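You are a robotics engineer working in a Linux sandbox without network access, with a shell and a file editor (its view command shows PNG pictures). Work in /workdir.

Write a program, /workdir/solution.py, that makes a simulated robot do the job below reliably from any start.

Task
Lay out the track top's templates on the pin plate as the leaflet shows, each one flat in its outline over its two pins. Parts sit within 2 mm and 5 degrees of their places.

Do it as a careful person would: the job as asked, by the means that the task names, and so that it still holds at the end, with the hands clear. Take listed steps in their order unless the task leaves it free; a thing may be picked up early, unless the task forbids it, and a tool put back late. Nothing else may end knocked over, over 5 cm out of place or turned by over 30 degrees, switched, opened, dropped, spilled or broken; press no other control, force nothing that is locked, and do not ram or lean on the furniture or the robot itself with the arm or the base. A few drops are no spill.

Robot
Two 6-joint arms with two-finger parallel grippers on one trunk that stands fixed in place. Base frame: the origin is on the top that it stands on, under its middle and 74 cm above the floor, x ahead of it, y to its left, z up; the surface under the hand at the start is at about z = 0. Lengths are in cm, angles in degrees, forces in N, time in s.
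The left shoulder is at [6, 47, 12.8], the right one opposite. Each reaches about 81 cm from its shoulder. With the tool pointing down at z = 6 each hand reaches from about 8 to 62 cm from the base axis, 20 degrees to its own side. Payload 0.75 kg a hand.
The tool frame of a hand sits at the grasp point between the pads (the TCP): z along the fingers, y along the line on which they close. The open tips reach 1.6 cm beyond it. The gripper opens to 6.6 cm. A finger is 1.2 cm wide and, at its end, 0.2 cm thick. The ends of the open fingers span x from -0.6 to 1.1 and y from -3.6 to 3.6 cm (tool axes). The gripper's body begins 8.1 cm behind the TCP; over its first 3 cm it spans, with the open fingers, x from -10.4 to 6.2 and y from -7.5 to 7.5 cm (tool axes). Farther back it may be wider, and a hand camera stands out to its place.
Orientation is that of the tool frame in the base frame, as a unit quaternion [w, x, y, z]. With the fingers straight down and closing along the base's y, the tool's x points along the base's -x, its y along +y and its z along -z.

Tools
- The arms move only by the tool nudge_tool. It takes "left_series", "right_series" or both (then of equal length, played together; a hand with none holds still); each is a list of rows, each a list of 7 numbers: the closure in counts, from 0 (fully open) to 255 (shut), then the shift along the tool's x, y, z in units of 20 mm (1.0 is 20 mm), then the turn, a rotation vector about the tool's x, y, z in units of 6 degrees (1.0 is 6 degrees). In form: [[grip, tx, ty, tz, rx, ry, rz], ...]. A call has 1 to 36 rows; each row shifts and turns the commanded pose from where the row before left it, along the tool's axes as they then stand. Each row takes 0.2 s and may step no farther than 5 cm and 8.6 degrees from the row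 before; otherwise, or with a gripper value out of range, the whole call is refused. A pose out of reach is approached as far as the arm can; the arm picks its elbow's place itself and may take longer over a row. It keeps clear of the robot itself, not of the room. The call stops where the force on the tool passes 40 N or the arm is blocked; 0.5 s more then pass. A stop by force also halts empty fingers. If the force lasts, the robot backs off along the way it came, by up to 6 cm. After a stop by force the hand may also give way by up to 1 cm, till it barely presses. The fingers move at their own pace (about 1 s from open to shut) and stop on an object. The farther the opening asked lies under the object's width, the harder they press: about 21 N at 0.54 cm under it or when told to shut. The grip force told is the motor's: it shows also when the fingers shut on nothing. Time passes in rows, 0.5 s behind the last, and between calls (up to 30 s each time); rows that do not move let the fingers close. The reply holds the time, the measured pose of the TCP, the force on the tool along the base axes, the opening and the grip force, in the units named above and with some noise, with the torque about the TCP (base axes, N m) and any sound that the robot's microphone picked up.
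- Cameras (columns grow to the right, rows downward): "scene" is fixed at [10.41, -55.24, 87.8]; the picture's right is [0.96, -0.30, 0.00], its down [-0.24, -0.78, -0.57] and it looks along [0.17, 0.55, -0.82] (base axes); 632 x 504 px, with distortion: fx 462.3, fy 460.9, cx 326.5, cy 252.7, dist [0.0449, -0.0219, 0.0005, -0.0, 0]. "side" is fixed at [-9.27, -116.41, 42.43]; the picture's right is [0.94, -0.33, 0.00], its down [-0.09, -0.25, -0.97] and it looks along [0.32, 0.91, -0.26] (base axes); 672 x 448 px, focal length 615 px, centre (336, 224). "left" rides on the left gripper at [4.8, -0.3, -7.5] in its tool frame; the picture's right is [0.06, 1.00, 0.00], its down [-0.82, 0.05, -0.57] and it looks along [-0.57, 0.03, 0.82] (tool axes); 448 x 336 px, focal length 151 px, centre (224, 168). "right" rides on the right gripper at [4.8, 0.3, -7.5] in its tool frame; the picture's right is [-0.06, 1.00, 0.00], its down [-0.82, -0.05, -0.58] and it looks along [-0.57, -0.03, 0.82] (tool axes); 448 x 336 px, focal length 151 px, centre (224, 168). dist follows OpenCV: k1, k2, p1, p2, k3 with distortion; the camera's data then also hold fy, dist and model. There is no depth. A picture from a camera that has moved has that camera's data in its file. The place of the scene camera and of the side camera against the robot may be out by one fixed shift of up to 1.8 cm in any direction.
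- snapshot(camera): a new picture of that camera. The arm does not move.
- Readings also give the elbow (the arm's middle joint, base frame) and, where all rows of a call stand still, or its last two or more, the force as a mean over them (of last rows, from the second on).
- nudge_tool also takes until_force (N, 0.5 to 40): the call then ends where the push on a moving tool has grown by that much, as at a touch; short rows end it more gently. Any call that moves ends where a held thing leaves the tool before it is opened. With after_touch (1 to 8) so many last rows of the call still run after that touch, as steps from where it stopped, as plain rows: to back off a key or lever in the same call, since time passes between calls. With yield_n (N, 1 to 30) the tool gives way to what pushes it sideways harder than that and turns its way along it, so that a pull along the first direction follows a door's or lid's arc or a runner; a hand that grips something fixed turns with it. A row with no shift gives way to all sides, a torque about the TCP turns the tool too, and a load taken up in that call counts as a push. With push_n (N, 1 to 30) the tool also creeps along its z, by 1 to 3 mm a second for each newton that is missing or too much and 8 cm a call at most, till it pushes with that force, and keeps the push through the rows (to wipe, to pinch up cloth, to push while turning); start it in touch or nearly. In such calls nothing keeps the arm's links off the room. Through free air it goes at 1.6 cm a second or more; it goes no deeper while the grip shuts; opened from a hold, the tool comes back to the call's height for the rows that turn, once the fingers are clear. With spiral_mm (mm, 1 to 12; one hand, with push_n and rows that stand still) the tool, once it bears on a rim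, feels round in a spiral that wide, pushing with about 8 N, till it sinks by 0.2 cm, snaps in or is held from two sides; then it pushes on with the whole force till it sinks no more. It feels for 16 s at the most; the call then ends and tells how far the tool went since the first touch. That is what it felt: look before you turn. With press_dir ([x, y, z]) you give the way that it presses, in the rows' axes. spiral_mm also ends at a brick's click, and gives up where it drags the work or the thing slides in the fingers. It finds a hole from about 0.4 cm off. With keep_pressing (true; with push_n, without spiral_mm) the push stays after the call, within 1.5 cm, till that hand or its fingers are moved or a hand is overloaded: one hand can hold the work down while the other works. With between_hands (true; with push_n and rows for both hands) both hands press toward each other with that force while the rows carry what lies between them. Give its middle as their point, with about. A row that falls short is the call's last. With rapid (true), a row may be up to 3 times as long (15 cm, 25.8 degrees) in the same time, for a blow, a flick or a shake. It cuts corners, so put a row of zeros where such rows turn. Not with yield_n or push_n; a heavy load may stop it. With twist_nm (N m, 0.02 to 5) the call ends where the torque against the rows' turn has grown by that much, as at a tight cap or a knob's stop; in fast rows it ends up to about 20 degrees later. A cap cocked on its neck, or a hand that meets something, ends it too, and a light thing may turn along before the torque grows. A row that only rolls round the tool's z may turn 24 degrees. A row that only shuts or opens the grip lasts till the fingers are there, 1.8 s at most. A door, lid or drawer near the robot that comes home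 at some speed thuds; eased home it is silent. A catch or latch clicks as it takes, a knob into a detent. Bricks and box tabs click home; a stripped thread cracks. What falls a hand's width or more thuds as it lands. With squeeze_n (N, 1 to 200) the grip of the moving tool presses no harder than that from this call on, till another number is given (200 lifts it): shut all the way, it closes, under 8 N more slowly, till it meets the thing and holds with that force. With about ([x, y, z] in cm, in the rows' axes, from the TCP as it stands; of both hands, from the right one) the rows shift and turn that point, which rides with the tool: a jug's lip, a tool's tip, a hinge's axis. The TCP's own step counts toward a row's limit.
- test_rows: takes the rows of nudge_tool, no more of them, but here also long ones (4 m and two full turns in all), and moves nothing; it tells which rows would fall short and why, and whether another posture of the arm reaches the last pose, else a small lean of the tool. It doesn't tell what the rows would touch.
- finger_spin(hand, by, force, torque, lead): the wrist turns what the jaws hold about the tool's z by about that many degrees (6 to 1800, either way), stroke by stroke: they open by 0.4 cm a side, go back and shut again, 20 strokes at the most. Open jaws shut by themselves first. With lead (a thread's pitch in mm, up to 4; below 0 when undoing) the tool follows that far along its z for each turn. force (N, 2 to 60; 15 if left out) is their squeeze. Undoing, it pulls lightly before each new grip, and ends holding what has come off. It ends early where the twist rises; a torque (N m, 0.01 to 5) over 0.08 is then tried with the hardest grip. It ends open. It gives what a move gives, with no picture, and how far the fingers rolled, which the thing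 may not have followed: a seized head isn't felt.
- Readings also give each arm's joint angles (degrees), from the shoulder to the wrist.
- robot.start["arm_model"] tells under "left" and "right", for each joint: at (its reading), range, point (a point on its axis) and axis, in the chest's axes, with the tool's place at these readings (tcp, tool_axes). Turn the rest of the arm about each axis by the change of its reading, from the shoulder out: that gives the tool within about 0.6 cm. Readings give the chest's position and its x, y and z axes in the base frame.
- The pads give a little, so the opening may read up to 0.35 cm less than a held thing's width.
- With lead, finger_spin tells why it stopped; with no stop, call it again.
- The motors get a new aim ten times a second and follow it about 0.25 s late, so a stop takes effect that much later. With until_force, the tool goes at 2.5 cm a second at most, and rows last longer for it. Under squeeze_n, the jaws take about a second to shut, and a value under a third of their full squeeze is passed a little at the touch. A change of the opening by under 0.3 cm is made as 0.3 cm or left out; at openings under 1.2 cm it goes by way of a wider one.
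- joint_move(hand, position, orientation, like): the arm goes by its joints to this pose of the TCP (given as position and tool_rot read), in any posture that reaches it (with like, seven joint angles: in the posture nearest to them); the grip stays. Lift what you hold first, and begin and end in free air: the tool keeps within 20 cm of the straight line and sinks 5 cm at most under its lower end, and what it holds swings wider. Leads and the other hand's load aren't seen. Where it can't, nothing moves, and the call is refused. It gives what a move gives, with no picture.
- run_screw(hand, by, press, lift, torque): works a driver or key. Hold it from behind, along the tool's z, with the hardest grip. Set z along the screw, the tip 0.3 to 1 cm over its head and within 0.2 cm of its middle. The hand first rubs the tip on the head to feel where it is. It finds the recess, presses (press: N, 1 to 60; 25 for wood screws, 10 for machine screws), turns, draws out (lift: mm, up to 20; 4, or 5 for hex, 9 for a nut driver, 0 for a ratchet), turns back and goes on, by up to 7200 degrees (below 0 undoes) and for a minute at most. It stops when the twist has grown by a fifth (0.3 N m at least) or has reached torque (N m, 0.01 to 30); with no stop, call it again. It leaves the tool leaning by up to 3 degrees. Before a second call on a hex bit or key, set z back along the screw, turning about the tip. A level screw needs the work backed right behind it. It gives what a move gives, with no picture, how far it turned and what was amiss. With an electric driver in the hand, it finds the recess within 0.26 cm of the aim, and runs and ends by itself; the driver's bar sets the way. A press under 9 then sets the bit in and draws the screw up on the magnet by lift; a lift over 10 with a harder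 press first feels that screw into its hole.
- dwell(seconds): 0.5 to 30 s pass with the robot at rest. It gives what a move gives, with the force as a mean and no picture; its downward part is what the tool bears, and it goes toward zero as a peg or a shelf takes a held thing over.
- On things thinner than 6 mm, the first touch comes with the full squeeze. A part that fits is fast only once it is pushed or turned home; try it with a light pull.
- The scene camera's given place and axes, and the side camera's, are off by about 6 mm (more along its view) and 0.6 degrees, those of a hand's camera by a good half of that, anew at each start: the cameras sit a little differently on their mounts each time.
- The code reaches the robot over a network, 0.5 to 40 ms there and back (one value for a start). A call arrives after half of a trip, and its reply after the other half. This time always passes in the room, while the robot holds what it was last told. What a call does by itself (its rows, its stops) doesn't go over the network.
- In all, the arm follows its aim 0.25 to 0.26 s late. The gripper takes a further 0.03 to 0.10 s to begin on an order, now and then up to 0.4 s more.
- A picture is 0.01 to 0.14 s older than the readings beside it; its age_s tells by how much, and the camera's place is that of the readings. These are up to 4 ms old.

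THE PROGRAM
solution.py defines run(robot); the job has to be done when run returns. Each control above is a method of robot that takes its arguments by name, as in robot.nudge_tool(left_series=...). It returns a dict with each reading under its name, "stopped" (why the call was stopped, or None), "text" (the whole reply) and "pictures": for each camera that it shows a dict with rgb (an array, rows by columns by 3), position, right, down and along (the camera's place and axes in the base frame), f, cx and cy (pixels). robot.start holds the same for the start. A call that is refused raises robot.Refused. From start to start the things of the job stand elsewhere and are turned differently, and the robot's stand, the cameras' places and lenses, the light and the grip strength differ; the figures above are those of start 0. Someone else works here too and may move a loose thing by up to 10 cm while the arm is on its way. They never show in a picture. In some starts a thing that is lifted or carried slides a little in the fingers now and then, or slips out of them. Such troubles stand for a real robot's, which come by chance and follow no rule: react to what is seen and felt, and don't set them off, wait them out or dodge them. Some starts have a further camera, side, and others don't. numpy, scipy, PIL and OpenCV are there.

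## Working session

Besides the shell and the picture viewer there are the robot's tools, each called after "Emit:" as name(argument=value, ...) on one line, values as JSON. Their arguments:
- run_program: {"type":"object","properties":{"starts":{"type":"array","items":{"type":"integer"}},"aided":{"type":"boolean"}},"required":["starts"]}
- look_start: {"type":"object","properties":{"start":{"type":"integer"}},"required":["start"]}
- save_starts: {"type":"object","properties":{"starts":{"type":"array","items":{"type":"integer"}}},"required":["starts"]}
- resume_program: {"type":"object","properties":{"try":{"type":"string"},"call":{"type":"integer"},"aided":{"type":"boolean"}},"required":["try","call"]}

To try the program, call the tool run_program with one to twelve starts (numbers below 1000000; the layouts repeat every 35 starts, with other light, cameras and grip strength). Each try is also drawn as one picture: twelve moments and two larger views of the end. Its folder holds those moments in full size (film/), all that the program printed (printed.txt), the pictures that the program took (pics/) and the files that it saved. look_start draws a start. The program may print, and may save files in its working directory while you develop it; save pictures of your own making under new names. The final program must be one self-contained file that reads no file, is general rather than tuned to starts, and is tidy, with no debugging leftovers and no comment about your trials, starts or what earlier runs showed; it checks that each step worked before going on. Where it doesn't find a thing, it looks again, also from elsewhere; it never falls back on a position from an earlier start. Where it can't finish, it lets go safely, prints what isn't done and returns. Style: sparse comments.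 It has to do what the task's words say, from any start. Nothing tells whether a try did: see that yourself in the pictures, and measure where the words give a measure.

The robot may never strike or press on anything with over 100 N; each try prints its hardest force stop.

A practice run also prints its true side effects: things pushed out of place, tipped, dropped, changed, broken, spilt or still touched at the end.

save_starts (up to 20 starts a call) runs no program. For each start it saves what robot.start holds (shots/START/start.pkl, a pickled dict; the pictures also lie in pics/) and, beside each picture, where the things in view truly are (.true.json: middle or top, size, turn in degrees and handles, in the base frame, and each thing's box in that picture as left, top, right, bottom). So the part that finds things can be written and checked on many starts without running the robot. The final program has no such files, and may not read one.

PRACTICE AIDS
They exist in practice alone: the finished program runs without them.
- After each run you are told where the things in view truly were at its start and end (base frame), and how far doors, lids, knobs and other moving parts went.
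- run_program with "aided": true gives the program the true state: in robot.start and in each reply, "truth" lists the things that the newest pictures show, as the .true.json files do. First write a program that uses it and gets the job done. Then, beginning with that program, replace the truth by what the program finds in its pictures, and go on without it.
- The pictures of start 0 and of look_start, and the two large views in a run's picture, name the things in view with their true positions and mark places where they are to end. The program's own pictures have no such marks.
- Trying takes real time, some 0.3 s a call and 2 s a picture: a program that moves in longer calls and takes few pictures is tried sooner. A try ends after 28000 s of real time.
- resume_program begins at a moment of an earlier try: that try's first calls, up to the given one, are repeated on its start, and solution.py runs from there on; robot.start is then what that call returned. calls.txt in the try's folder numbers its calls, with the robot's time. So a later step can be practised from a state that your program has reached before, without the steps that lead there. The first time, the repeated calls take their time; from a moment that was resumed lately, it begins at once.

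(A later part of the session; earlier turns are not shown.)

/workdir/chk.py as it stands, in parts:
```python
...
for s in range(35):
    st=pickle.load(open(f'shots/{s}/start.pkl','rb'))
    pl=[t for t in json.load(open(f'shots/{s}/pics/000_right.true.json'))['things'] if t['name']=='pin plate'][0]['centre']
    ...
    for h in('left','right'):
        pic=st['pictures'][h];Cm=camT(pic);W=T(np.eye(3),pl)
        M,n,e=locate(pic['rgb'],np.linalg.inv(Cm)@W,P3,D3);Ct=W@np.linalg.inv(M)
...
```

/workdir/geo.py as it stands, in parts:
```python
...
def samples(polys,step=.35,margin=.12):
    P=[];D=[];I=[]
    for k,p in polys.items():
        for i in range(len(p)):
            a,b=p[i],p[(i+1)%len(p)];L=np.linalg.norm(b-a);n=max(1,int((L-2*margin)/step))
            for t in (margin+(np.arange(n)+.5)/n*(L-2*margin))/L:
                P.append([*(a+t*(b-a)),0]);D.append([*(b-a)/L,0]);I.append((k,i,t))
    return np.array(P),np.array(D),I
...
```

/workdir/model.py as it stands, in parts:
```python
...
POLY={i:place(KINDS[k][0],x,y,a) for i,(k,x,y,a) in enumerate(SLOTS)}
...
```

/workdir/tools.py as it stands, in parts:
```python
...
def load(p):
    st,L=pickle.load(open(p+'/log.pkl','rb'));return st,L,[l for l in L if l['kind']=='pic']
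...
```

View /workdir/v/a.png

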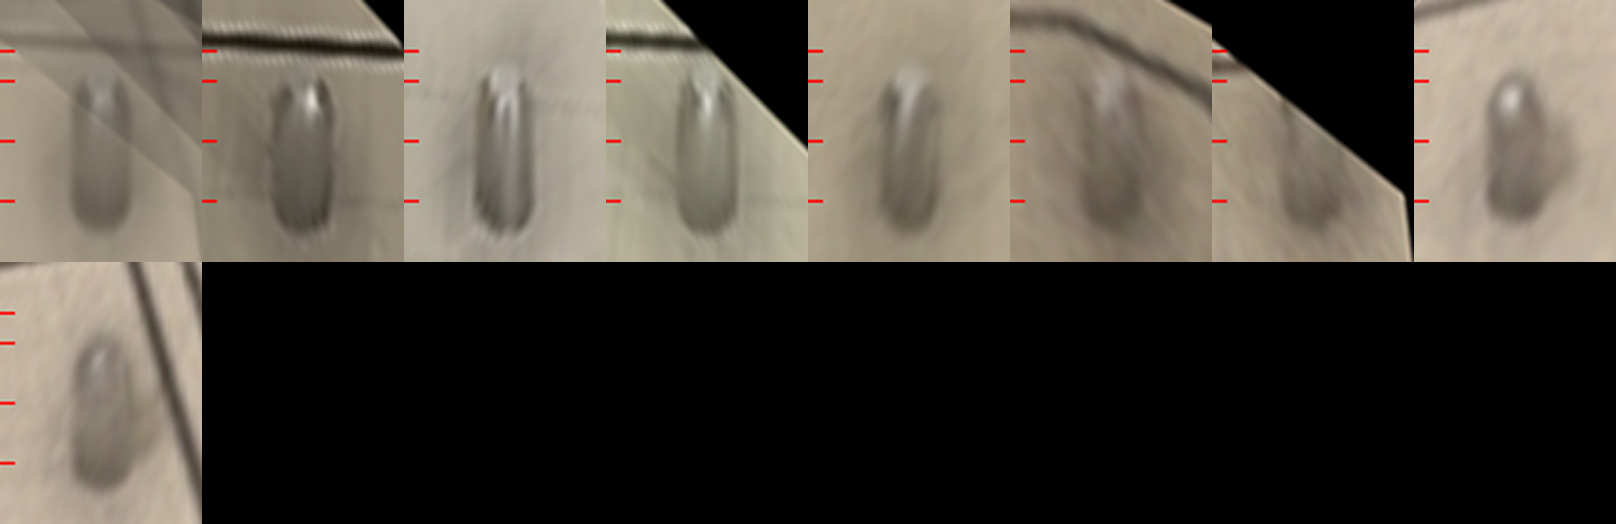

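View /workdir/v/b.png

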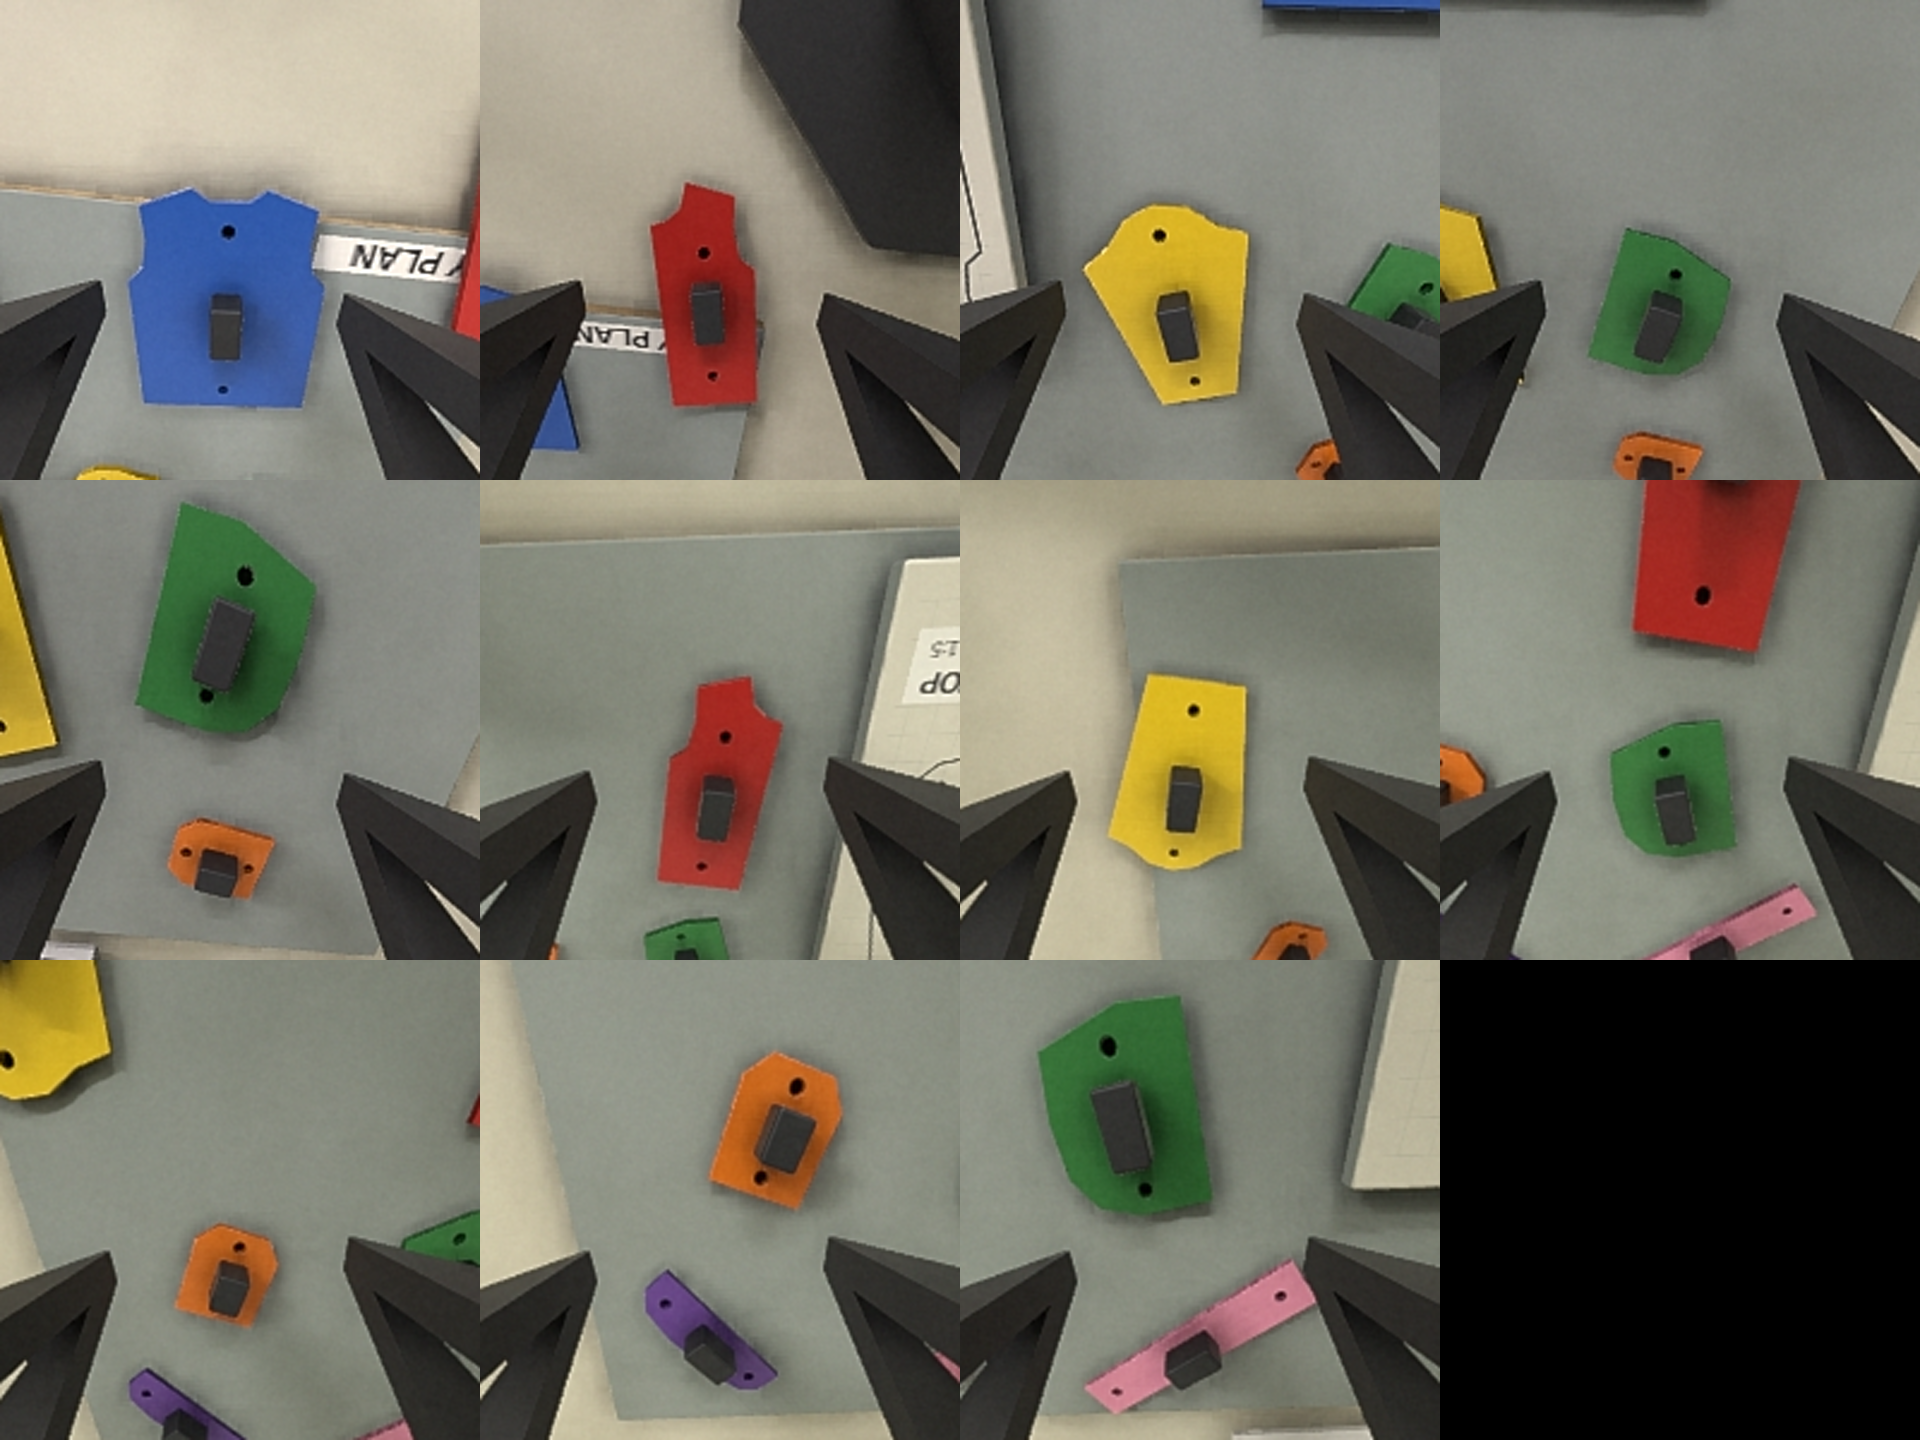

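```bash
cd /workdir; cat > base1.py <<'E'
import numpy as np, pickle, time, cv2
from scipy.spatial.transform import Rotation as Rot
np.set_printoptions(precision=2,suppress=True,linewidth=200)
def rv(v): return cv2.Rodrigues(np.asarray(v,float))[0]
def lg(R): return Rot.from_matrix(R).as_rotvec()
def T(R,p):
    M=np.eye(4);M[:3,:3]=R;M[:3,3]=p;return M
inv=np.linalg.inv
DOWN=np.diag([-1.,1,-1])
def Rz(d): return rv([0,0,np.radians(d)])
def ori(yaw,pitch=0,roll=0): return Rz(yaw)@DOWN@rv([0,np.radians(pitch),0])@rv([np.radians(roll),0,0])
J=[0,1,3,4,5,6]
class Kin:
    def __init__(s,am,chest):
        s.axis=[np.array(am['axis'][i])/np.linalg.norm(am['axis'][i]) for i in J]
        s.pt=[np.array(am['point'][i])+chest for i in J]
        M=np.eye(4);ax=[];pt=[]
        for a,p,i in zip(s.axis,s.pt,J):
            ax.append(np.round(M[:3,:3]@a));pt.append(M[:3,:3]@p+M[:3,3])
            R=rv(-a*np.radians(am['at'][i]));M=M@T(R,p-R@p)
        s.home=M@T(np.array(am['tool_axes']).T,np.array(am['tcp'])+chest);s.home[:3,:3]=np.round(s.home[:3,:3])
        s.axis,s.pt=ax,pt
        u=pt[2]-pt[1];s.L1=np.linalg.norm(u);s.off=np.arctan2(u[0],u[2]);s.L2=np.linalg.norm(pt[4]-pt[2]);s.L3=np.linalg.norm(s.home[:3,3]-pt[4])
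    def fk(s,q):
        M=np.eye(4)
        for a,p,v in zip(s.axis,s.pt,np.radians(q)):
            R=rv(a*v);M=M@T(R,p-R@p)
        return M@s.home
    def ik(s,M):
        d=M[:3,3]-s.L3*M[:3,2]-s.pt[1];az=np.arctan2(d[1],d[0]);D=np.linalg.norm(d)
        a=np.arccos((s.L1**2+D*D-s.L2**2)/(2*s.L1*D));b=np.pi-np.arccos((s.L1**2+s.L2**2-D*D)/(2*s.L1*s.L2))
        q2=np.arctan2(np.hypot(*d[:2]),d[2])-a-s.off;q3=b+s.off
        W=(rv([0,0,az])@rv([0,q2+q3,0])).T@M[:3,:3]@s.home[:3,:3].T
        e=Rot.from_matrix(W).as_euler('XYX')
        return np.degrees([az*s.axis[0][2],q2,q3,e[0]*s.axis[3][0],e[1],e[2]*s.axis[5][0]])
class Arm:
    def __init__(s,robot,h):
        s.robot=robot;s.h=h;s.grip=0;s.k=Kin(robot.start['arm_model'][h],np.array([0,0,12.8]));s.read(robot.start);s.cmd=s.M.copy()
    def read(s,r):
        q=r[s.h+'_tool_rot'];s.r=r;s.M=T(Rot.from_quat([*q[1:],q[0]]).as_matrix(),r[s.h+'_position']);s.q=s.k.ik(s.M)
    def play(s,Ms,**k):
        rows=[]
        for M in Ms:
            D=inv(s.cmd)@M;rows.append([s.grip,*map(float,D[:3,3]/2),*map(float,np.degrees(lg(D[:3,:3]))/6)]);s.cmd=M
        r=s.robot.nudge_tool(**{s.h+'_series':rows},**k);s.read(r);return r
    def go(s,M,still=0,**k):
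        w=lg(s.cmd[:3,:3].T@M[:3,:3]);d=M[:3,3]-s.cmd[:3,3]
        n=int(max(1,np.ceil(np.linalg.norm(d)/4),np.ceil(np.degrees(np.linalg.norm(w))/8)))
        return s.play([T(s.cmd[:3,:3]@rv(w*i/n),s.cmd[:3,3]+d*i/n) for i in range(1,n+1)]+[M]*still,**k)
E
cat base1.py > solution.py; cat >> solution.py <<'E'
def run(robot):
    A={h:Arm(robot,h) for h in('left','right')}
    A['right'].go(T(ori(0),[25,-38,20]))
    a=A['left'];print(a.k.axis,a.k.pt,a.k.home,a.k.L1,a.k.L2,a.k.L3,np.degrees(a.k.off));print(a.q,robot.start['left_joint angles'])
    M0=T(ori(0),[34,3,9]);a.go(M0,still=2)
    q0=a.k.ik(M0)
    for j in range(6):
        st=[.1,.3,.3,.2,.2,.2][j]
        print('joint',j);o=[]
        for i in [*range(1,9),*range(7,-9,-1),*range(-7,1)]:
            q=q0.copy();q[j]+=st*i;a.play([a.k.fk(q)]);o.append((st*i,a.q[j]-q0[j]))
        print(np.array(o).T)
    print('creep')
    a.go(T(ori(0),[30,5,13]));a.go(M0)
    for i in range(5):
        print(a.q-q0,a.M[:3,3]-M0[:3,3]);a.read(robot.dwell(seconds=2))
    print('joint_move')
    rng=np.random.default_rng(0)
    for i in range(14):
        p=np.array([34,3,9])+rng.uniform(-1,1,3)*(3 if i<5 else .3)
        r=robot.joint_move(hand='left',position=p.tolist(),orientation=[0,0,1,0]);a.read(r);e=a.M[:3,3]-p;q=a.q-a.k.ik(T(ori(0),p));t=r['t']
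        if i%2: a.read(robot.nudge_tool(left_series=[[0]*7]))
        else: a.read(robot.dwell(seconds=.7))
        print(t,e,q,'then',a.M[:3,3]-p)
E
```

```text
(no output)
```

Emit:
run_program(starts=[0,3], aided=true)

```text
start 0: the program crashed; ended at 5 s after 3 calls; force stops 0; side effects: none; picture: runs/005_start0/film.png
truly, at the start (base frame, cm): back template middle [26.7, 25.2, 1.9], turned 99.0 degrees; left front template middle [26.1, -28.5, 1.9], turned 93.0 degrees; right front template middle [23.2, 40.5, 1.7], turned 31.0 degrees; sleeve template middle [45.8, 21.6, 1.9], turned -72.0 degrees; sleeve template middle [20.7, -37.1, 1.9], turned 158.0 degrees; left hood template middle [39.0, -21.8, 1.9], turned -80.0 degrees; right hood template middle [38.1, 39.7, 1.9], turned 64.0 degrees; pocket template middle [47.1, 35.5, 1.9], turned 33.0 degrees; pocket template middle [42.0, -34.3, 1.9], turned 162.0 degrees; collar template middle [50.4, -30.0, 1.9], turned 85.0 degrees; hem band template middle [47.5, -9.1, 1.9], turned 1.0 degrees; pin plate middle [31.0, 0.5, 1.9], turned -90.0 degrees; lay plan board middle [36.2, 0.5, 0.5], turned -90.0 degrees; lay plan leaflet middle [63.9, 0.7, 13.3], turned -91.0 degrees
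truly, at the end (base frame, cm): back template middle [26.7, 25.2, 1.9], turned 99.0 degrees; left front template middle [26.1, -28.5, 1.9], turned 93.0 degrees; right front template middle [23.2, 40.5, 1.7], turned 31.0 degrees; sleeve template middle [45.8, 21.6, 1.9], turned -72.0 degrees; sleeve template middle [20.7, -37.1, 1.9], turned 158.0 degrees; left hood template middle [39.0, -21.8, 1.9], turned -80.0 degrees; right hood template middle [38.1, 39.7, 1.9], turned 64.0 degrees; pocket template middle [47.1, 35.5, 1.9], turned 33.0 degrees; pocket template middle [42.0, -34.3, 1.9], turned 162.0 degrees; collar template middle [50.4, -30.0, 1.9], turned 85.0 degrees; hem band template middle [47.5, -9.1, 1.9], turned 1.0 degrees; pin plate middle [31.0, 0.5, 1.9], turned -90.0 degrees; lay plan board middle [36.2, 0.5, 0.5], turned -90.0 degrees; lay plan leaflet middle [63.9, 0.7, 13.3], turned -91.0 degrees; ribbon reel middle [36.7, -71.0, 1.0], turned -75.0 degrees
[array([ 0.,  0., -1.]), array([-0.,  1.,  0.]), array([-0.,  1.,  0.]), array([-0., -0., -1.]), array([ 0.,  1., -0.]), array([-0., -0., -1.])] [array([ 6., 47.,  8.]), array([ 6. , 47. , 12.8]), array([11.96, 46.99, 42.81]), array([11.96, 47.  , 62.8 ]), array([11.96, 47.01, 72.8 ]), array([11.96, 47.  , 83.28])] [[ 1.    0.   -0.   11.95]
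 [-0.    1.    0.   47.  ]
 [ 0.   -0.    1.   92.79]
 [ 0.    0.    0.    1.  ]] 30.591719467856002 29.997881592671646 19.98147035519931 11.2282838166433
[49.39  2.04 79.57  0.   95.92  0.  ] [49.4, 2.0, 0.0, 79.6, 0.0, 99.1, 49.3]
joint 0
Traceback (most recent call last):
  File "solution.py", line 60, in run
    q=q0.copy();q[j]+=st*i;a.play([a.k.fk(q)]);o.append((st*i,a.q[j]-q0[j]))
                           ~~~~~~^^^^^^^^^^^^^
  File "solution.py", line 45, in play
    r=s.robot.nudge_tool(**{s.h+'_series':rows},**k);s.read(r);return r
Refused: row 1 steps farther than a row can; nothing moved

start 3: the program crashed; ended at 4 s after 3 calls; force stops 0; side effects: none; picture: runs/005_start3/film.png
truly, at the start (base frame, cm): back template middle [18.8, 23.2, 1.7], turned 159.0 degrees; left front template middle [24.5, -20.2, 1.9], turned -68.0 degrees; right front template middle [20.7, 36.8, 1.9], turned 40.0 degrees; sleeve template middle [38.8, 22.7, 1.9], turned 30.0 degrees; sleeve template middle [24.9, -39.1, 1.8], turned -22.0 degrees; left hood template middle [47.2, -14.4, 1.9], turned 36.0 degrees; right hood template middle [44.8, 40.4, 1.7], turned -16.0 degrees; pocket template middle [36.5, 34.6, 1.9], turned 94.0 degrees; pocket template middle [42.5, -22.1, 1.9], turned 96.0 degrees; collar template middle [46.5, -29.8, 1.9], turned 131.0 degrees; hem band template middle [49.1, 0.0, 1.9], turned -175.0 degrees; pin plate middle [31.0, 0.5, 1.9], turned -90.0 degrees; lay plan board middle [36.2, 0.5, 0.5], turned -90.0 degrees; lay plan leaflet middle [64.6, -0.6, 13.3], turned -88.0 degrees
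truly, at the end (base frame, cm): back template middle [18.8, 23.2, 1.7], turned 159.0 degrees; left front template middle [24.5, -20.2, 1.9], turned -68.0 degrees; right front template middle [20.7, 36.8, 1.9], turned 40.0 degrees; sleeve template middle [38.8, 22.7, 1.9], turned 30.0 degrees; sleeve template middle [24.9, -39.1, 1.8], turned -22.0 degrees; left hood template middle [47.2, -14.4, 1.9], turned 36.0 degrees; right hood template middle [44.8, 40.4, 1.7], turned -16.0 degrees; pocket template middle [36.5, 34.6, 1.9], turned 94.0 degrees; pocket template middle [42.5, -22.1, 1.9], turned 96.0 degrees; collar template middle [46.5, -29.8, 1.9], turned 131.0 degrees; hem band template middle [49.1, 0.0, 1.9], turned -175.0 degrees; pin plate middle [31.0, 0.5, 1.9], turned -90.0 degrees; lay plan board middle [36.2, 0.5, 0.5], turned -90.0 degrees; lay plan leaflet middle [64.6, -0.6, 13.3], turned -88.0 degrees; ribbon reel middle [36.7, -71.0, 1.0], turned -75.0 degrees
[array([ 0.,  0., -1.]), array([-0.,  1.,  0.]), array([-0.,  1.,  0.]), array([-0., -0., -1.]), array([-0.,  1., -0.]), array([-0., -0., -1.])] [array([ 6., 47.,  8.]), array([ 6. , 47. , 12.8]), array([11.96, 47.  , 42.81]), array([11.96, 47.01, 62.8 ]), array([11.96, 47.01, 72.8 ]), array([11.96, 47.  , 83.28])] [[ 1.    0.   -0.   11.96]
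 [-0.    1.    0.   47.  ]
 [ 0.    0.    1.   92.77]
 [ 0.    0.    0.    1.  ]] 30.592038179892494 29.997206536311836 19.971205659816814 11.231117145571986
[49.78  4.57 77.63  0.   95.39  0.  ] [49.8, 4.7, 0.0, 77.5, 0.1, 98.5, 49.6]
joint 0
Traceback (most recent call last):
  File "solution.py", line 60, in run
    q=q0.copy();q[j]+=st*i;a.play([a.k.fk(q)]);o.append((st*i,a.q[j]-q0[j]))
                           ~~~~~~^^^^^^^^^^^^^
  File "solution.py", line 45, in play
    r=s.robot.nudge_tool(**{s.h+'_series':rows},**k);s.read(r);return r
Refused: row 1 steps farther than a row can; nothing moved
```

```bash
cd /workdir; sed -i "s/as_euler('XYX')/as_euler('ZYZ')/; s/e\[0\]\*s.axis\[3\]\[0\]/e[0]*s.axis[3][2]/; s/e\[2\]\*s.axis\[5\]\[0\]/e[2]*s.axis[5][2]/" base1.py solution.py; python3 -c "
exec(open('base1.py').read())
st=pickle.load(open('shots/3/start.pkl','rb'))
class R: start=st
for h in('left','right'):
    a=Arm(R,h);print(a.q,st[h+'_joint angles'],a.k.fk(a.q)-a.M,a.k.axis)
"
```

```text
[49.78  4.57 77.63  0.04 98.29 49.67] [49.8, 4.7, 0.0, 77.5, 0.1, 98.5, 49.6] [[ 0.   -0.    0.    0.01]
 [-0.   -0.   -0.    0.  ]
 [-0.   -0.    0.   -0.  ]
 [ 0.    0.    0.    0.  ]] [array([ 0.,  0., -1.]), array([-0.,  1.,  0.]), array([-0.,  1.,  0.]), array([-0., -0., -1.]), array([-0.,  1., -0.]), array([-0., -0., -1.])]
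[52.25 18.88 65.56 -0.01 96.13 52.14] [52.3, 19.0, 0.0, 65.4, 0.0, 96.3, 52.2] [[ 0.   -0.   -0.    0.01]
 [-0.   -0.   -0.    0.  ]
 [ 0.   -0.    0.   -0.  ]
 [ 0.    0.    0.    0.  ]] [array([0., 0., 1.]), array([-0.,  1.,  0.]), array([-0.,  1.,  0.]), array([ 0., -0.,  1.]), array([-0.,  1., -0.]), array([ 0., -0.,  1.])]
```

Emit:
run_program(starts=[0,3], aided=true)

```text
start 0: the program ran to its end; ended at 184 s after 229 calls; force stops 0; side effects: none; picture: runs/006_start0/film.png
truly, at the start (base frame, cm): back template middle [26.7, 25.2, 1.9], turned 99.0 degrees; left front template middle [26.1, -28.5, 1.9], turned 93.0 degrees; right front template middle [23.2, 40.5, 1.7], turned 31.0 degrees; sleeve template middle [45.8, 21.6, 1.9], turned -72.0 degrees; sleeve template middle [20.7, -37.1, 1.9], turned 158.0 degrees; left hood template middle [39.0, -21.8, 1.9], turned -80.0 degrees; right hood template middle [38.1, 39.7, 1.9], turned 64.0 degrees; pocket template middle [47.1, 35.5, 1.9], turned 33.0 degrees; pocket template middle [42.0, -34.3, 1.9], turned 162.0 degrees; collar template middle [50.4, -30.0, 1.9], turned 85.0 degrees; hem band template middle [47.5, -9.1, 1.9], turned 1.0 degrees; pin plate middle [31.0, 0.5, 1.9], turned -90.0 degrees; lay plan board middle [36.2, 0.5, 0.5], turned -90.0 degrees; lay plan leaflet middle [63.9, 0.7, 13.3], turned -91.0 degrees
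truly, at the end (base frame, cm): back template middle [26.7, 25.2, 1.9], turned 99.0 degrees; left front template middle [26.1, -28.5, 1.9], turned 93.0 degrees; right front template middle [23.2, 40.5, 1.7], turned 31.0 degrees; sleeve template middle [45.8, 21.6, 1.9], turned -72.0 degrees; sleeve template middle [20.7, -37.1, 1.9], turned 158.0 degrees; left hood template middle [39.0, -21.8, 1.9], turned -80.0 degrees; right hood template middle [38.1, 39.7, 1.9], turned 64.0 degrees; pocket template middle [47.1, 35.5, 1.9], turned 33.0 degrees; pocket template middle [42.0, -34.3, 1.9], turned 162.0 degrees; collar template middle [50.4, -30.0, 1.9], turned 85.0 degrees; hem band template middle [47.5, -9.1, 1.9], turned 1.0 degrees; pin plate middle [31.0, 0.5, 1.9], turned -90.0 degrees; lay plan board middle [36.2, 0.5, 0.5], turned -90.0 degrees; lay plan leaflet middle [63.9, 0.7, 13.3], turned -91.0 degrees; ribbon reel middle [36.7, -71.0, 1.0], turned -75.0 degrees
29  1.29  1.23  1.16  0.71  0.71  0.23  0.13  0.01 -0.44 -0.44 -0.44 -0.92 -0.92 -1.44 -1.54 -1.54 -1.54 -1.54 -1.54 -1.54 -0.67 -0.67 -0.67 -0.67]]
joint 4
[[ 0.2   0.4   0.6   0.8   1.    1.2   1.4   1.6   1.4   1.2   1.    0.8   0.6   0.4   0.2   0.   -0.2  -0.4  -0.6  -0.8  -1.   -1.2  -1.4  -1.6  -1.4  -1.2  -1.   -0.8  -0.6  -0.4  -0.2   0.  ]
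 [ 0.58  0.68  0.67  1.21  1.21  1.48  1.58  1.66  1.67  1.78  1.92  1.21  1.11  1.14  1.17  0.68  0.69  0.31  0.19  0.12 -0.29 -0.33 -0.5  -1.13 -1.13 -0.98 -0.35 -0.39 -0.41  0.27 -0.05  0.19]]
joint 5
[[ 0.2   0.4   0.6   0.8   1.    1.2   1.4   1.6   1.4   1.2   1.    0.8   0.6   0.4   0.2   0.   -0.2  -0.4  -0.6  -0.8  -1.   -1.2  -1.4  -1.6  -1.4  -1.2  -1.   -0.8  -0.6  -0.4  -0.2   0.  ]
 [ 0.1   0.45  0.45  0.68  0.88  0.88  1.27  1.44  1.44  1.44  1.44  1.1   1.11  0.63  0.62  0.37  0.39 -0.07 -0.42 -0.42 -0.88 -0.88 -1.22 -1.22 -1.22 -1.22 -1.08 -1.08 -0.85 -0.67 -0.44 -0.18]]
creep
[ 0.13 -0.38  0.05 -0.15  0.78  0.15] [-0.2   0.19  0.32]
[ 0.15 -0.04 -0.43 -0.19  0.76  0.17] [-0.1   0.03  0.26]
[ 0.14 -0.04 -0.5  -0.22  0.66  0.17] [-0.05 -0.01  0.29]
[ 0.11  0.08 -0.75 -0.22  0.81  0.14] [ 0.   -0.04  0.32]
[ 0.07  0.08 -0.75 -0.16  0.71  0.09] [ 0.03 -0.06  0.32]
joint_move
159.7 [-0.23  0.51 -0.77] [-0.05  0.22  1.1  -0.1   0.11  0.08] then [-0.21  0.45 -0.81]
161.9 [ 0.18 -0.06 -2.06] [-0.08  2.65 -0.43 -0.16 -0.18 -0.05] then [ 0.06  0.05 -2.12]
163.4 [-0.33  0.3  -0.71] [ 0.19  0.19  1.07 -0.19 -0.14  0.34] then [-0.25  0.23 -0.75]
165.5 [-0.21  0.   -0.29] [ 0.22  0.27  0.09 -0.08  0.15  0.35] then [-0.18 -0.02 -0.34]
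167.4 [-0.03  0.28 -0.88] [-0.06  0.42  0.9  -0.17 -0.21 -0.07] then [-0.02  0.24 -0.87]
169.7 [-0.02  0.24 -2.33] [-0.07  2.63 -0.08 -0.17  0.06  0.08] then [-0.05  0.28 -2.38]
171.2 [-0.16  0.52 -2.08] [-0.09  1.81  0.86 -0.16 -0.06  0.05] then [-0.15  0.49 -2.04]
173.1 [-0.09  0.34 -2.37] [-0.07  2.27  0.61 -0.1  -0.37  0.06] then [-0.09  0.34 -2.35]
174.6 [-0.3   0.37 -2.  ] [ 0.11  1.62  1.04 -0.14 -0.3   0.14] then [-0.25  0.33 -1.91]
176.6 [-0.39  0.18 -1.68] [ 0.28  1.68  0.3  -0.08  0.27  0.41] then [-0.36  0.19 -1.67]
178.0 [-0.07  0.22 -1.39] [ 0.01  1.51  0.03 -0.19  0.24  0.16] then [-0.08  0.23 -1.4 ]
179.9 [-0.11  0.14 -1.51] [ 0.09  1.65  0.01 -0.19  0.12  0.24] then [-0.11  0.14 -1.5 ]
181.4 [-0.09  0.09 -2.04] [ 0.08  2.26 -0.02 -0.12 -0.14  0.21] then [-0.1   0.11 -2.04]
183.3 [-0.04  0.25 -1.71] [-0.06  1.89  0.01 -0.11  0.21  0.07] then [-0.05  0.25 -1.72]

start 3: the program ran to its end; ended at 183 s after 229 calls; force stops 0; side effects: none; picture: runs/006_start3/film.png
truly, at the start (base frame, cm): back template middle [18.8, 23.2, 1.7], turned 159.0 degrees; left front template middle [24.5, -20.2, 1.9], turned -68.0 degrees; right front template middle [20.7, 36.8, 1.9], turned 40.0 degrees; sleeve template middle [38.8, 22.7, 1.9], turned 30.0 degrees; sleeve template middle [24.9, -39.1, 1.8], turned -22.0 degrees; left hood template middle [47.2, -14.4, 1.9], turned 36.0 degrees; right hood template middle [44.8, 40.4, 1.7], turned -16.0 degrees; pocket template middle [36.5, 34.6, 1.9], turned 94.0 degrees; pocket template middle [42.5, -22.1, 1.9], turned 96.0 degrees; collar template middle [46.5, -29.8, 1.9], turned 131.0 degrees; hem band template middle [49.1, 0.0, 1.9], turned -175.0 degrees; pin plate middle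 [31.0, 0.5, 1.9], turned -90.0 degrees; lay plan board middle [36.2, 0.5, 0.5], turned -90.0 degrees; lay plan leaflet middle [64.6, -0.6, 13.3], turned -88.0 degrees
truly, at the end (base frame, cm): back template middle [18.8, 23.2, 1.7], turned 159.0 degrees; left front template middle [24.5, -20.2, 1.9], turned -68.0 degrees; right front template middle [20.7, 36.8, 1.9], turned 40.0 degrees; sleeve template middle [38.8, 22.7, 1.9], turned 30.0 degrees; sleeve template middle [24.9, -39.1, 1.8], turned -22.0 degrees; left hood template middle [47.2, -14.4, 1.9], turned 36.0 degrees; right hood template middle [44.8, 40.4, 1.7], turned -16.0 degrees; pocket template middle [36.5, 34.6, 1.9], turned 94.0 degrees; pocket template middle [42.5, -22.1, 1.9], turned 96.0 degrees; collar template middle [46.5, -29.8, 1.9], turned 131.0 degrees; hem band template middle [49.1, 0.0, 1.9], turned -175.0 degrees; pin plate middle [31.0, 0.5, 1.9], turned -90.0 degrees; lay plan board middle [36.2, 0.5, 0.5], turned -90.0 degrees; lay plan leaflet middle [64.6, -0.6, 13.3], turned -88.0 degrees; ribbon reel middle [36.7, -71.0, 1.0], turned -75.0 degrees
91  0.97  1.26  1.16  1.16  1.07  0.91  0.65  0.49  0.29  0.23  0.07 -0.09 -0.38 -0.6  -0.96 -1.12 -1.28 -1.7  -1.7  -1.44 -1.44 -1.02 -1.02 -0.6  -0.6  -0.41]]
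joint 4
[[ 0.2   0.4   0.6   0.8   1.    1.2   1.4   1.6   1.4   1.2   1.    0.8   0.6   0.4   0.2   0.   -0.2  -0.4  -0.6  -0.8  -1.   -1.2  -1.4  -1.6  -1.4  -1.2  -1.   -0.8  -0.6  -0.4  -0.2   0.  ]
 [ 0.83  0.73  1.03  1.01  1.47  1.43  1.6   1.67  1.9   1.92  2.    1.85  0.93  1.34  1.09  0.87  0.88  0.65  0.61 -0.12 -0.13 -0.12 -0.44 -0.45 -0.42 -0.42 -0.46 -0.57  0.1   0.1   0.07  0.73]]
joint 5
[[ 0.2   0.4   0.6   0.8   1.    1.2   1.4   1.6   1.4   1.2   1.    0.8   0.6   0.4   0.2   0.   -0.2  -0.4  -0.6  -0.8  -1.   -1.2  -1.4  -1.6  -1.4  -1.2  -1.   -0.8  -0.6  -0.4  -0.2   0.  ]
 [-0.03  0.22  0.22  0.46  0.81  0.78  0.98  0.98  0.96  0.96  1.07  0.9   1.    0.43  0.42  0.02  0.02 -0.15 -0.5  -0.53 -0.65 -0.95 -0.95 -1.27 -1.27 -1.27 -1.2  -1.2  -1.2  -0.77 -0.53 -0.53]]
creep
[-0.03 -0.68  0.64 -0.09  0.4   0.33] [-0.15  0.34  0.29]
[-0.   -0.37  0.16 -0.19  0.5   0.37] [-0.06  0.22  0.25]
[-0.05 -0.34  0.09 -0.12  0.44  0.32] [-0.02  0.19  0.26]
[-0.05 -0.27 -0.01 -0.12  0.47  0.31] [0.   0.17 0.25]
[-0.06 -0.2  -0.11 -0.12  0.51  0.3 ] [0.02 0.15 0.24]
joint_move
159.0 [-0.22  0.51 -0.71] [-0.08  0.12  1.16 -0.04  0.05 -0.07] then [-0.16  0.39 -0.75]
161.2 [ 0.07 -0.01 -2.07] [-0.09  2.34  0.11  0.06 -0.55 -0.1 ] then [ 0.    0.07 -2.12]
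162.8 [-0.3   0.28 -0.67] [ 0.13  0.09  1.15 -0.06 -0.32  0.25] then [-0.18  0.21 -0.69]
164.8 [-0.16  0.1  -0.3 ] [ 0.1   0.28  0.09 -0.06  0.3   0.11] then [-0.14  0.11 -0.35]
166.7 [ 0.02  0.25 -0.8 ] [-0.13  0.38  0.83 -0.05 -0.28 -0.25] then [ 0.01  0.21 -0.82]
169.0 [-0.02  0.26 -2.29] [-0.16  2.8  -0.45  0.05  0.55 -0.29] then [-0.05  0.29 -2.34]
170.4 [-0.13  0.53 -2.02] [-0.2   1.9   0.58  0.02  0.25 -0.32] then [-0.11  0.48 -1.98]
172.4 [-0.04  0.29 -2.35] [-0.12  2.47  0.22 -0.01 -0.12 -0.24] then [-0.05  0.29 -2.34]
173.8 [-0.24  0.32 -2.08] [ 0.05  1.88  0.73 -0.05 -0.19 -0.06] then [-0.23  0.32 -2.01]
175.8 [-0.29  0.22 -1.78] [0.13 1.83 0.24 0.01 0.25 0.13] then [-0.29  0.22 -1.77]
177.2 [-0.08  0.35 -1.45] [-0.16  1.63 -0.05  0.07  0.65 -0.17] then [-0.06  0.38 -1.46]
179.1 [-0.07  0.27 -1.57] [-0.11  1.7   0.05  0.04  0.32 -0.12] then [-0.08  0.27 -1.57]
180.6 [-0.04  0.2  -2.12] [-0.12  2.38 -0.06  0.11  0.06 -0.14] then [-0.06  0.22 -2.12]
182.5 [-0.01  0.34 -1.74] [-0.19  1.94 -0.02  0.01  0.4  -0.31] then [-0.02  0.29 -1.74]
```

```bash
cd /workdir; for s in 0 3; do tail -n +5 runs/006_start$s/printed.txt; done
```

```text
[49.39  2.04 79.57 -0.03 99.12 49.27] [49.4, 2.0, 0.0, 79.6, 0.0, 99.1, 49.3]
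joint 0
[[ 0.1   0.2   0.3   0.4   0.5   0.6   0.7   0.8   0.7   0.6   0.5   0.4   0.3   0.2   0.1   0.   -0.1  -0.2  -0.3  -0.4  -0.5  -0.6  -0.7  -0.8  -0.7  -0.6  -0.5  -0.4  -0.3  -0.2  -0.1   0.  ]
 [-0.02  0.13  0.24  0.25  0.37  0.42  0.48  0.56  0.57  0.57  0.56  0.47  0.45  0.25  0.24  0.23  0.2   0.13 -0.02 -0.21 -0.39 -0.48 -0.53 -0.53 -0.54 -0.59 -0.64 -0.58 -0.4  -0.4  -0.21 -0.04]]
joint 1
[[ 0.3   0.6   0.9   1.2   1.5   1.8   2.1   2.4   2.1   1.8   1.5   1.2   0.9   0.6   0.3   0.   -0.3  -0.6  -0.9  -1.2  -1.5  -1.8  -2.1  -2.4  -2.1  -1.8  -1.5  -1.2  -0.9  -0.6  -0.3   0.  ]
 [ 0.28  0.24  0.92  0.91  1.15  1.36  2.02  2.08  2.13  2.13  2.1   2.16  2.23  2.14  2.14  2.12  2.14  1.52  1.43  0.83  0.71  0.17  0.25 -0.02 -0.15 -0.11 -0.09 -0.16 -0.16 -0.2  -0.12 -0.09]]
joint 2
[[ 0.3   0.6   0.9   1.2   1.5   1.8   2.1   2.4   2.1   1.8   1.5   1.2   0.9   0.6   0.3   0.   -0.3  -0.6  -0.9  -1.2  -1.5  -1.8  -2.1  -2.4  -2.1  -1.8  -1.5  -1.2  -0.9  -0.6  -0.3   0.  ]
 [-0.21 -0.07  0.23  0.5   1.12  1.46  1.88  2.01  2.17  1.72  1.4   1.43  1.13  0.46 -0.07 -0.5  -0.66 -0.79 -0.68 -1.44 -2.06 -2.52 -2.61 -2.78 -2.81 -2.58 -2.53 -1.98 -1.82 -1.   -0.84 -0.7 ]]
joint 3
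[[ 0.2   0.4   0.6   0.8   1.    1.2   1.4   1.6   1.4   1.2   1.    0.8   0.6   0.4   0.2   0.   -0.2  -0.4  -0.6  -0.8  -1.   -1.2  -1.4  -1.6  -1.4  -1.2  -1.   -0.8  -0.6  -0.4  -0.2   0.  ]
 [ 0.04 -0.03 -0.03  0.55  0.71  0.71  1.29  1.29  1.29  1.23  1.16  0.71  0.71  0.23  0.13  0.01 -0.44 -0.44 -0.44 -0.92 -0.92 -1.44 -1.54 -1.54 -1.54 -1.54 -1.54 -1.54 -0.67 -0.67 -0.67 -0.67]]
joint 4
[[ 0.2   0.4   0.6   0.8   1.    1.2   1.4   1.6   1.4   1.2   1.    0.8   0.6   0.4   0.2   0.   -0.2  -0.4  -0.6  -0.8  -1.   -1.2  -1.4  -1.6  -1.4  -1.2  -1.   -0.8  -0.6  -0.4  -0.2   0.  ]
 [ 0.58  0.68  0.67  1.21  1.21  1.48  1.58  1.66  1.67  1.78  1.92  1.21  1.11  1.14  1.17  0.68  0.69  0.31  0.19  0.12 -0.29 -0.33 -0.5  -1.13 -1.13 -0.98 -0.35 -0.39 -0.41  0.27 -0.05  0.19]]
joint 5
[[ 0.2   0.4   0.6   0.8   1.    1.2   1.4   1.6   1.4   1.2   1.    0.8   0.6   0.4   0.2   0.   -0.2  -0.4  -0.6  -0.8  -1.   -1.2  -1.4  -1.6  -1.4  -1.2  -1.   -0.8  -0.6  -0.4  -0.2   0.  ]
 [ 0.1   0.45  0.45  0.68  0.88  0.88  1.27  1.44  1.44  1.44  1.44  1.1   1.11  0.63  0.62  0.37  0.39 -0.07 -0.42 -0.42 -0.88 -0.88 -1.22 -1.22 -1.22 -1.22 -1.08 -1.08 -0.85 -0.67 -0.44 -0.18]]
creep
[ 0.13 -0.38  0.05 -0.15  0.78  0.15] [-0.2   0.19  0.32]
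[ 0.15 -0.04 -0.43 -0.19  0.76  0.17] [-0.1   0.03  0.26]
[ 0.14 -0.04 -0.5  -0.22  0.66  0.17] [-0.05 -0.01  0.29]
[ 0.11  0.08 -0.75 -0.22  0.81  0.14] [ 0.   -0.04  0.32]
[ 0.07  0.08 -0.75 -0.16  0.71  0.09] [ 0.03 -0.06  0.32]
joint_move
159.7 [-0.23  0.51 -0.77] [-0.05  0.22  1.1  -0.1   0.11  0.08] then [-0.21  0.45 -0.81]
161.9 [ 0.18 -0.06 -2.06] [-0.08  2.65 -0.43 -0.16 -0.18 -0.05] then [ 0.06  0.05 -2.12]
163.4 [-0.33  0.3  -0.71] [ 0.19  0.19  1.07 -0.19 -0.14  0.34] then [-0.25  0.23 -0.75]
165.5 [-0.21  0.   -0.29] [ 0.22  0.27  0.09 -0.08  0.15  0.35] then [-0.18 -0.02 -0.34]
167.4 [-0.03  0.28 -0.88] [-0.06  0.42  0.9  -0.17 -0.21 -0.07] then [-0.02  0.24 -0.87]
169.7 [-0.02  0.24 -2.33] [-0.07  2.63 -0.08 -0.17  0.06  0.08] then [-0.05  0.28 -2.38]
171.2 [-0.16  0.52 -2.08] [-0.09  1.81  0.86 -0.16 -0.06  0.05] then [-0.15  0.49 -2.04]
173.1 [-0.09  0.34 -2.37] [-0.07  2.27  0.61 -0.1  -0.37  0.06] then [-0.09  0.34 -2.35]
174.6 [-0.3   0.37 -2.  ] [ 0.11  1.62  1.04 -0.14 -0.3   0.14] then [-0.25  0.33 -1.91]
176.6 [-0.39  0.18 -1.68] [ 0.28  1.68  0.3  -0.08  0.27  0.41] then [-0.36  0.19 -1.67]
178.0 [-0.07  0.22 -1.39] [ 0.01  1.51  0.03 -0.19  0.24  0.16] then [-0.08  0.23 -1.4 ]
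179.9 [-0.11  0.14 -1.51] [ 0.09  1.65  0.01 -0.19  0.12  0.24] then [-0.11  0.14 -1.5 ]
181.4 [-0.09  0.09 -2.04] [ 0.08  2.26 -0.02 -0.12 -0.14  0.21] then [-0.1   0.11 -2.04]
183.3 [-0.04  0.25 -1.71] [-0.06  1.89  0.01 -0.11  0.21  0.07] then [-0.05  0.25 -1.72]
[49.78  4.57 77.63  0.04 98.29 49.67] [49.8, 4.7, 0.0, 77.5, 0.1, 98.5, 49.6]
joint 0
[[ 0.1   0.2   0.3   0.4   0.5   0.6   0.7   0.8   0.7   0.6   0.5   0.4   0.3   0.2   0.1   0.   -0.1  -0.2  -0.3  -0.4  -0.5  -0.6  -0.7  -0.8  -0.7  -0.6  -0.5  -0.4  -0.3  -0.2  -0.1   0.  ]
 [ 0.06  0.13  0.24  0.25  0.49  0.61  0.65  0.76  0.78  0.78  0.78  0.61  0.55  0.38  0.22  0.21  0.12  0.    0.   -0.36 -0.38 -0.4  -0.53 -0.6  -0.59 -0.59 -0.59 -0.47 -0.44 -0.4  -0.17 -0.06]]
joint 1
[[ 0.3   0.6   0.9   1.2   1.5   1.8   2.1   2.4   2.1   1.8   1.5   1.2   0.9   0.6   0.3   0.   -0.3  -0.6  -0.9  -1.2  -1.5  -1.8  -2.1  -2.4  -2.1  -1.8  -1.5  -1.2  -0.9  -0.6  -0.3   0.  ]
 [ 0.21  0.22  0.63  0.86  1.42  1.57  1.8   1.93  1.91  1.97  1.94  1.85  1.89  1.92  1.91  1.82  1.84  1.43  1.12  0.96  0.59  0.24 -0.06 -0.25 -0.35 -0.35 -0.36 -0.44 -0.39 -0.48 -0.41 -0.41]]
joint 2
[[ 0.3   0.6   0.9   1.2   1.5   1.8   2.1   2.4   2.1   1.8   1.5   1.2   0.9   0.6   0.3   0.   -0.3  -0.6  -0.9  -1.2  -1.5  -1.8  -2.1  -2.4  -2.1  -1.8  -1.5  -1.2  -0.9  -0.6  -0.3   0.  ]
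 [ 0.18  0.1   0.6   0.66  0.96  1.49  1.75  2.02  1.69  1.66  1.09  0.77  0.71  0.46  0.15 -0.46 -0.54 -0.66 -1.37 -1.64 -1.82 -2.02 -2.67 -2.93 -2.92 -2.94 -2.28 -2.04 -1.75 -1.47 -1.13 -0.88]]
joint 3
[[ 0.2   0.4   0.6   0.8   1.    1.2   1.4   1.6   1.4   1.2   1.    0.8   0.6   0.4   0.2   0.   -0.2  -0.4  -0.6  -0.8  -1.   -1.2  -1.4  -1.6  -1.4  -1.2  -1.   -0.8  -0.6  -0.4  -0.2   0.  ]
 [-0.12  0.29  0.29  0.55  0.55  0.91  0.97  1.26  1.16  1.16  1.07  0.91  0.65  0.49  0.29  0.23  0.07 -0.09 -0.38 -0.6  -0.96 -1.12 -1.28 -1.7  -1.7  -1.44 -1.44 -1.02 -1.02 -0.6  -0.6  -0.41]]
joint 4
[[ 0.2   0.4   0.6   0.8   1.    1.2   1.4   1.6   1.4   1.2   1.    0.8   0.6   0.4   0.2   0.   -0.2  -0.4  -0.6  -0.8  -1.   -1.2  -1.4  -1.6  -1.4  -1.2  -1.   -0.8  -0.6  -0.4  -0.2   0.  ]
 [ 0.83  0.73  1.03  1.01  1.47  1.43  1.6   1.67  1.9   1.92  2.    1.85  0.93  1.34  1.09  0.87  0.88  0.65  0.61 -0.12 -0.13 -0.12 -0.44 -0.45 -0.42 -0.42 -0.46 -0.57  0.1   0.1   0.07  0.73]]
joint 5
[[ 0.2   0.4   0.6   0.8   1.    1.2   1.4   1.6   1.4   1.2   1.    0.8   0.6   0.4   0.2   0.   -0.2  -0.4  -0.6  -0.8  -1.   -1.2  -1.4  -1.6  -1.4  -1.2  -1.   -0.8  -0.6  -0.4  -0.2   0.  ]
 [-0.03  0.22  0.22  0.46  0.81  0.78  0.98  0.98  0.96  0.96  1.07  0.9   1.    0.43  0.42  0.02  0.02 -0.15 -0.5  -0.53 -0.65 -0.95 -0.95 -1.27 -1.27 -1.27 -1.2  -1.2  -1.2  -0.77 -0.53 -0.53]]
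creep
[-0.03 -0.68  0.64 -0.09  0.4   0.33] [-0.15  0.34  0.29]
[-0.   -0.37  0.16 -0.19  0.5   0.37] [-0.06  0.22  0.25]
[-0.05 -0.34  0.09 -0.12  0.44  0.32] [-0.02  0.19  0.26]
[-0.05 -0.27 -0.01 -0.12  0.47  0.31] [0.   0.17 0.25]
[-0.06 -0.2  -0.11 -0.12  0.51  0.3 ] [0.02 0.15 0.24]
joint_move
159.0 [-0.22  0.51 -0.71] [-0.08  0.12  1.16 -0.04  0.05 -0.07] then [-0.16  0.39 -0.75]
161.2 [ 0.07 -0.01 -2.07] [-0.09  2.34  0.11  0.06 -0.55 -0.1 ] then [ 0.    0.07 -2.12]
162.8 [-0.3   0.28 -0.67] [ 0.13  0.09  1.15 -0.06 -0.32  0.25] then [-0.18  0.21 -0.69]
164.8 [-0.16  0.1  -0.3 ] [ 0.1   0.28  0.09 -0.06  0.3   0.11] then [-0.14  0.11 -0.35]
166.7 [ 0.02  0.25 -0.8 ] [-0.13  0.38  0.83 -0.05 -0.28 -0.25] then [ 0.01  0.21 -0.82]
169.0 [-0.02  0.26 -2.29] [-0.16  2.8  -0.45  0.05  0.55 -0.29] then [-0.05  0.29 -2.34]
170.4 [-0.13  0.53 -2.02] [-0.2   1.9   0.58  0.02  0.25 -0.32] then [-0.11  0.48 -1.98]
172.4 [-0.04  0.29 -2.35] [-0.12  2.47  0.22 -0.01 -0.12 -0.24] then [-0.05  0.29 -2.34]
173.8 [-0.24  0.32 -2.08] [ 0.05  1.88  0.73 -0.05 -0.19 -0.06] then [-0.23  0.32 -2.01]
175.8 [-0.29  0.22 -1.78] [0.13 1.83 0.24 0.01 0.25 0.13] then [-0.29  0.22 -1.77]
177.2 [-0.08  0.35 -1.45] [-0.16  1.63 -0.05  0.07  0.65 -0.17] then [-0.06  0.38 -1.46]
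179.1 [-0.07  0.27 -1.57] [-0.11  1.7   0.05  0.04  0.32 -0.12] then [-0.08  0.27 -1.57]
180.6 [-0.04  0.2  -2.12] [-0.12  2.38 -0.06  0.11  0.06 -0.14] then [-0.06  0.22 -2.12]
182.5 [-0.01  0.34 -1.74] [-0.19  1.94 -0.02  0.01  0.4  -0.31] then [-0.02  0.29 -1.74]
```

```bash
cd /workdir; cat > col.py <<'E'
from geo import *
from model import *
import json
P3,D3,I=samples(POLY)
import matplotlib; matplotlib.use('Agg'); import matplotlib.pyplot as plt
def wb(rgb):
    f=rgb.astype(np.float32);mx=f.max(2);sat=1-f.min(2)/(mx+1)
    ok=(sat<.33)&(mx>.45*np.percentile(mx,90))
    ref=np.median(f[ok]/f[ok].mean(1,keepdims=True),0)
    return f/ref/np.percentile(f[ok].mean(1),60),ref
fig,ax=plt.subplots(2,1,figsize=(18,12))
refs=[]
for s in range(35):
    st=pickle.load(open(f'shots/{s}/start.pkl','rb'))
    for h in('left','right'):
        f,ref=wb(st['pictures'][h]['rgb']);refs.append(ref)
        f=cv2.blur(f,(2,2))
        hsv=cv2.cvtColor(f,cv2.COLOR_RGB2HSV)
        flat=(cv2.morphologyEx(f,cv2.MORPH_GRADIENT,np.ones((3,3),np.uint8)).max(2)<.09)
        m=flat&(hsv[...,2]>.1);i=np.random.choice(np.flatnonzero(m),3000);x=hsv.reshape(-1,3)[i];c=np.clip(f.reshape(-1,3)[i]*.7,0,1)
        ax[0].scatter((x[:,0]+30)%360-30,x[:,1],c=c,s=3);ax[1].scatter(x[:,2],x[:,1],c=c,s=3)
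print(np.min(refs,0),np.max(refs,0))
plt.tight_layout();plt.savefig('v/a.png',dpi=90)
E
python3 col.py
```

```text
Traceback (most recent call last):
  File "/workdir/col.py", line 5, in <module>
    import matplotlib; matplotlib.use('Agg'); import matplotlib.pyplot as plt
    ^^^^^^^^^^^^^^^^^
ModuleNotFoundError: No module named 'matplotlib'
```

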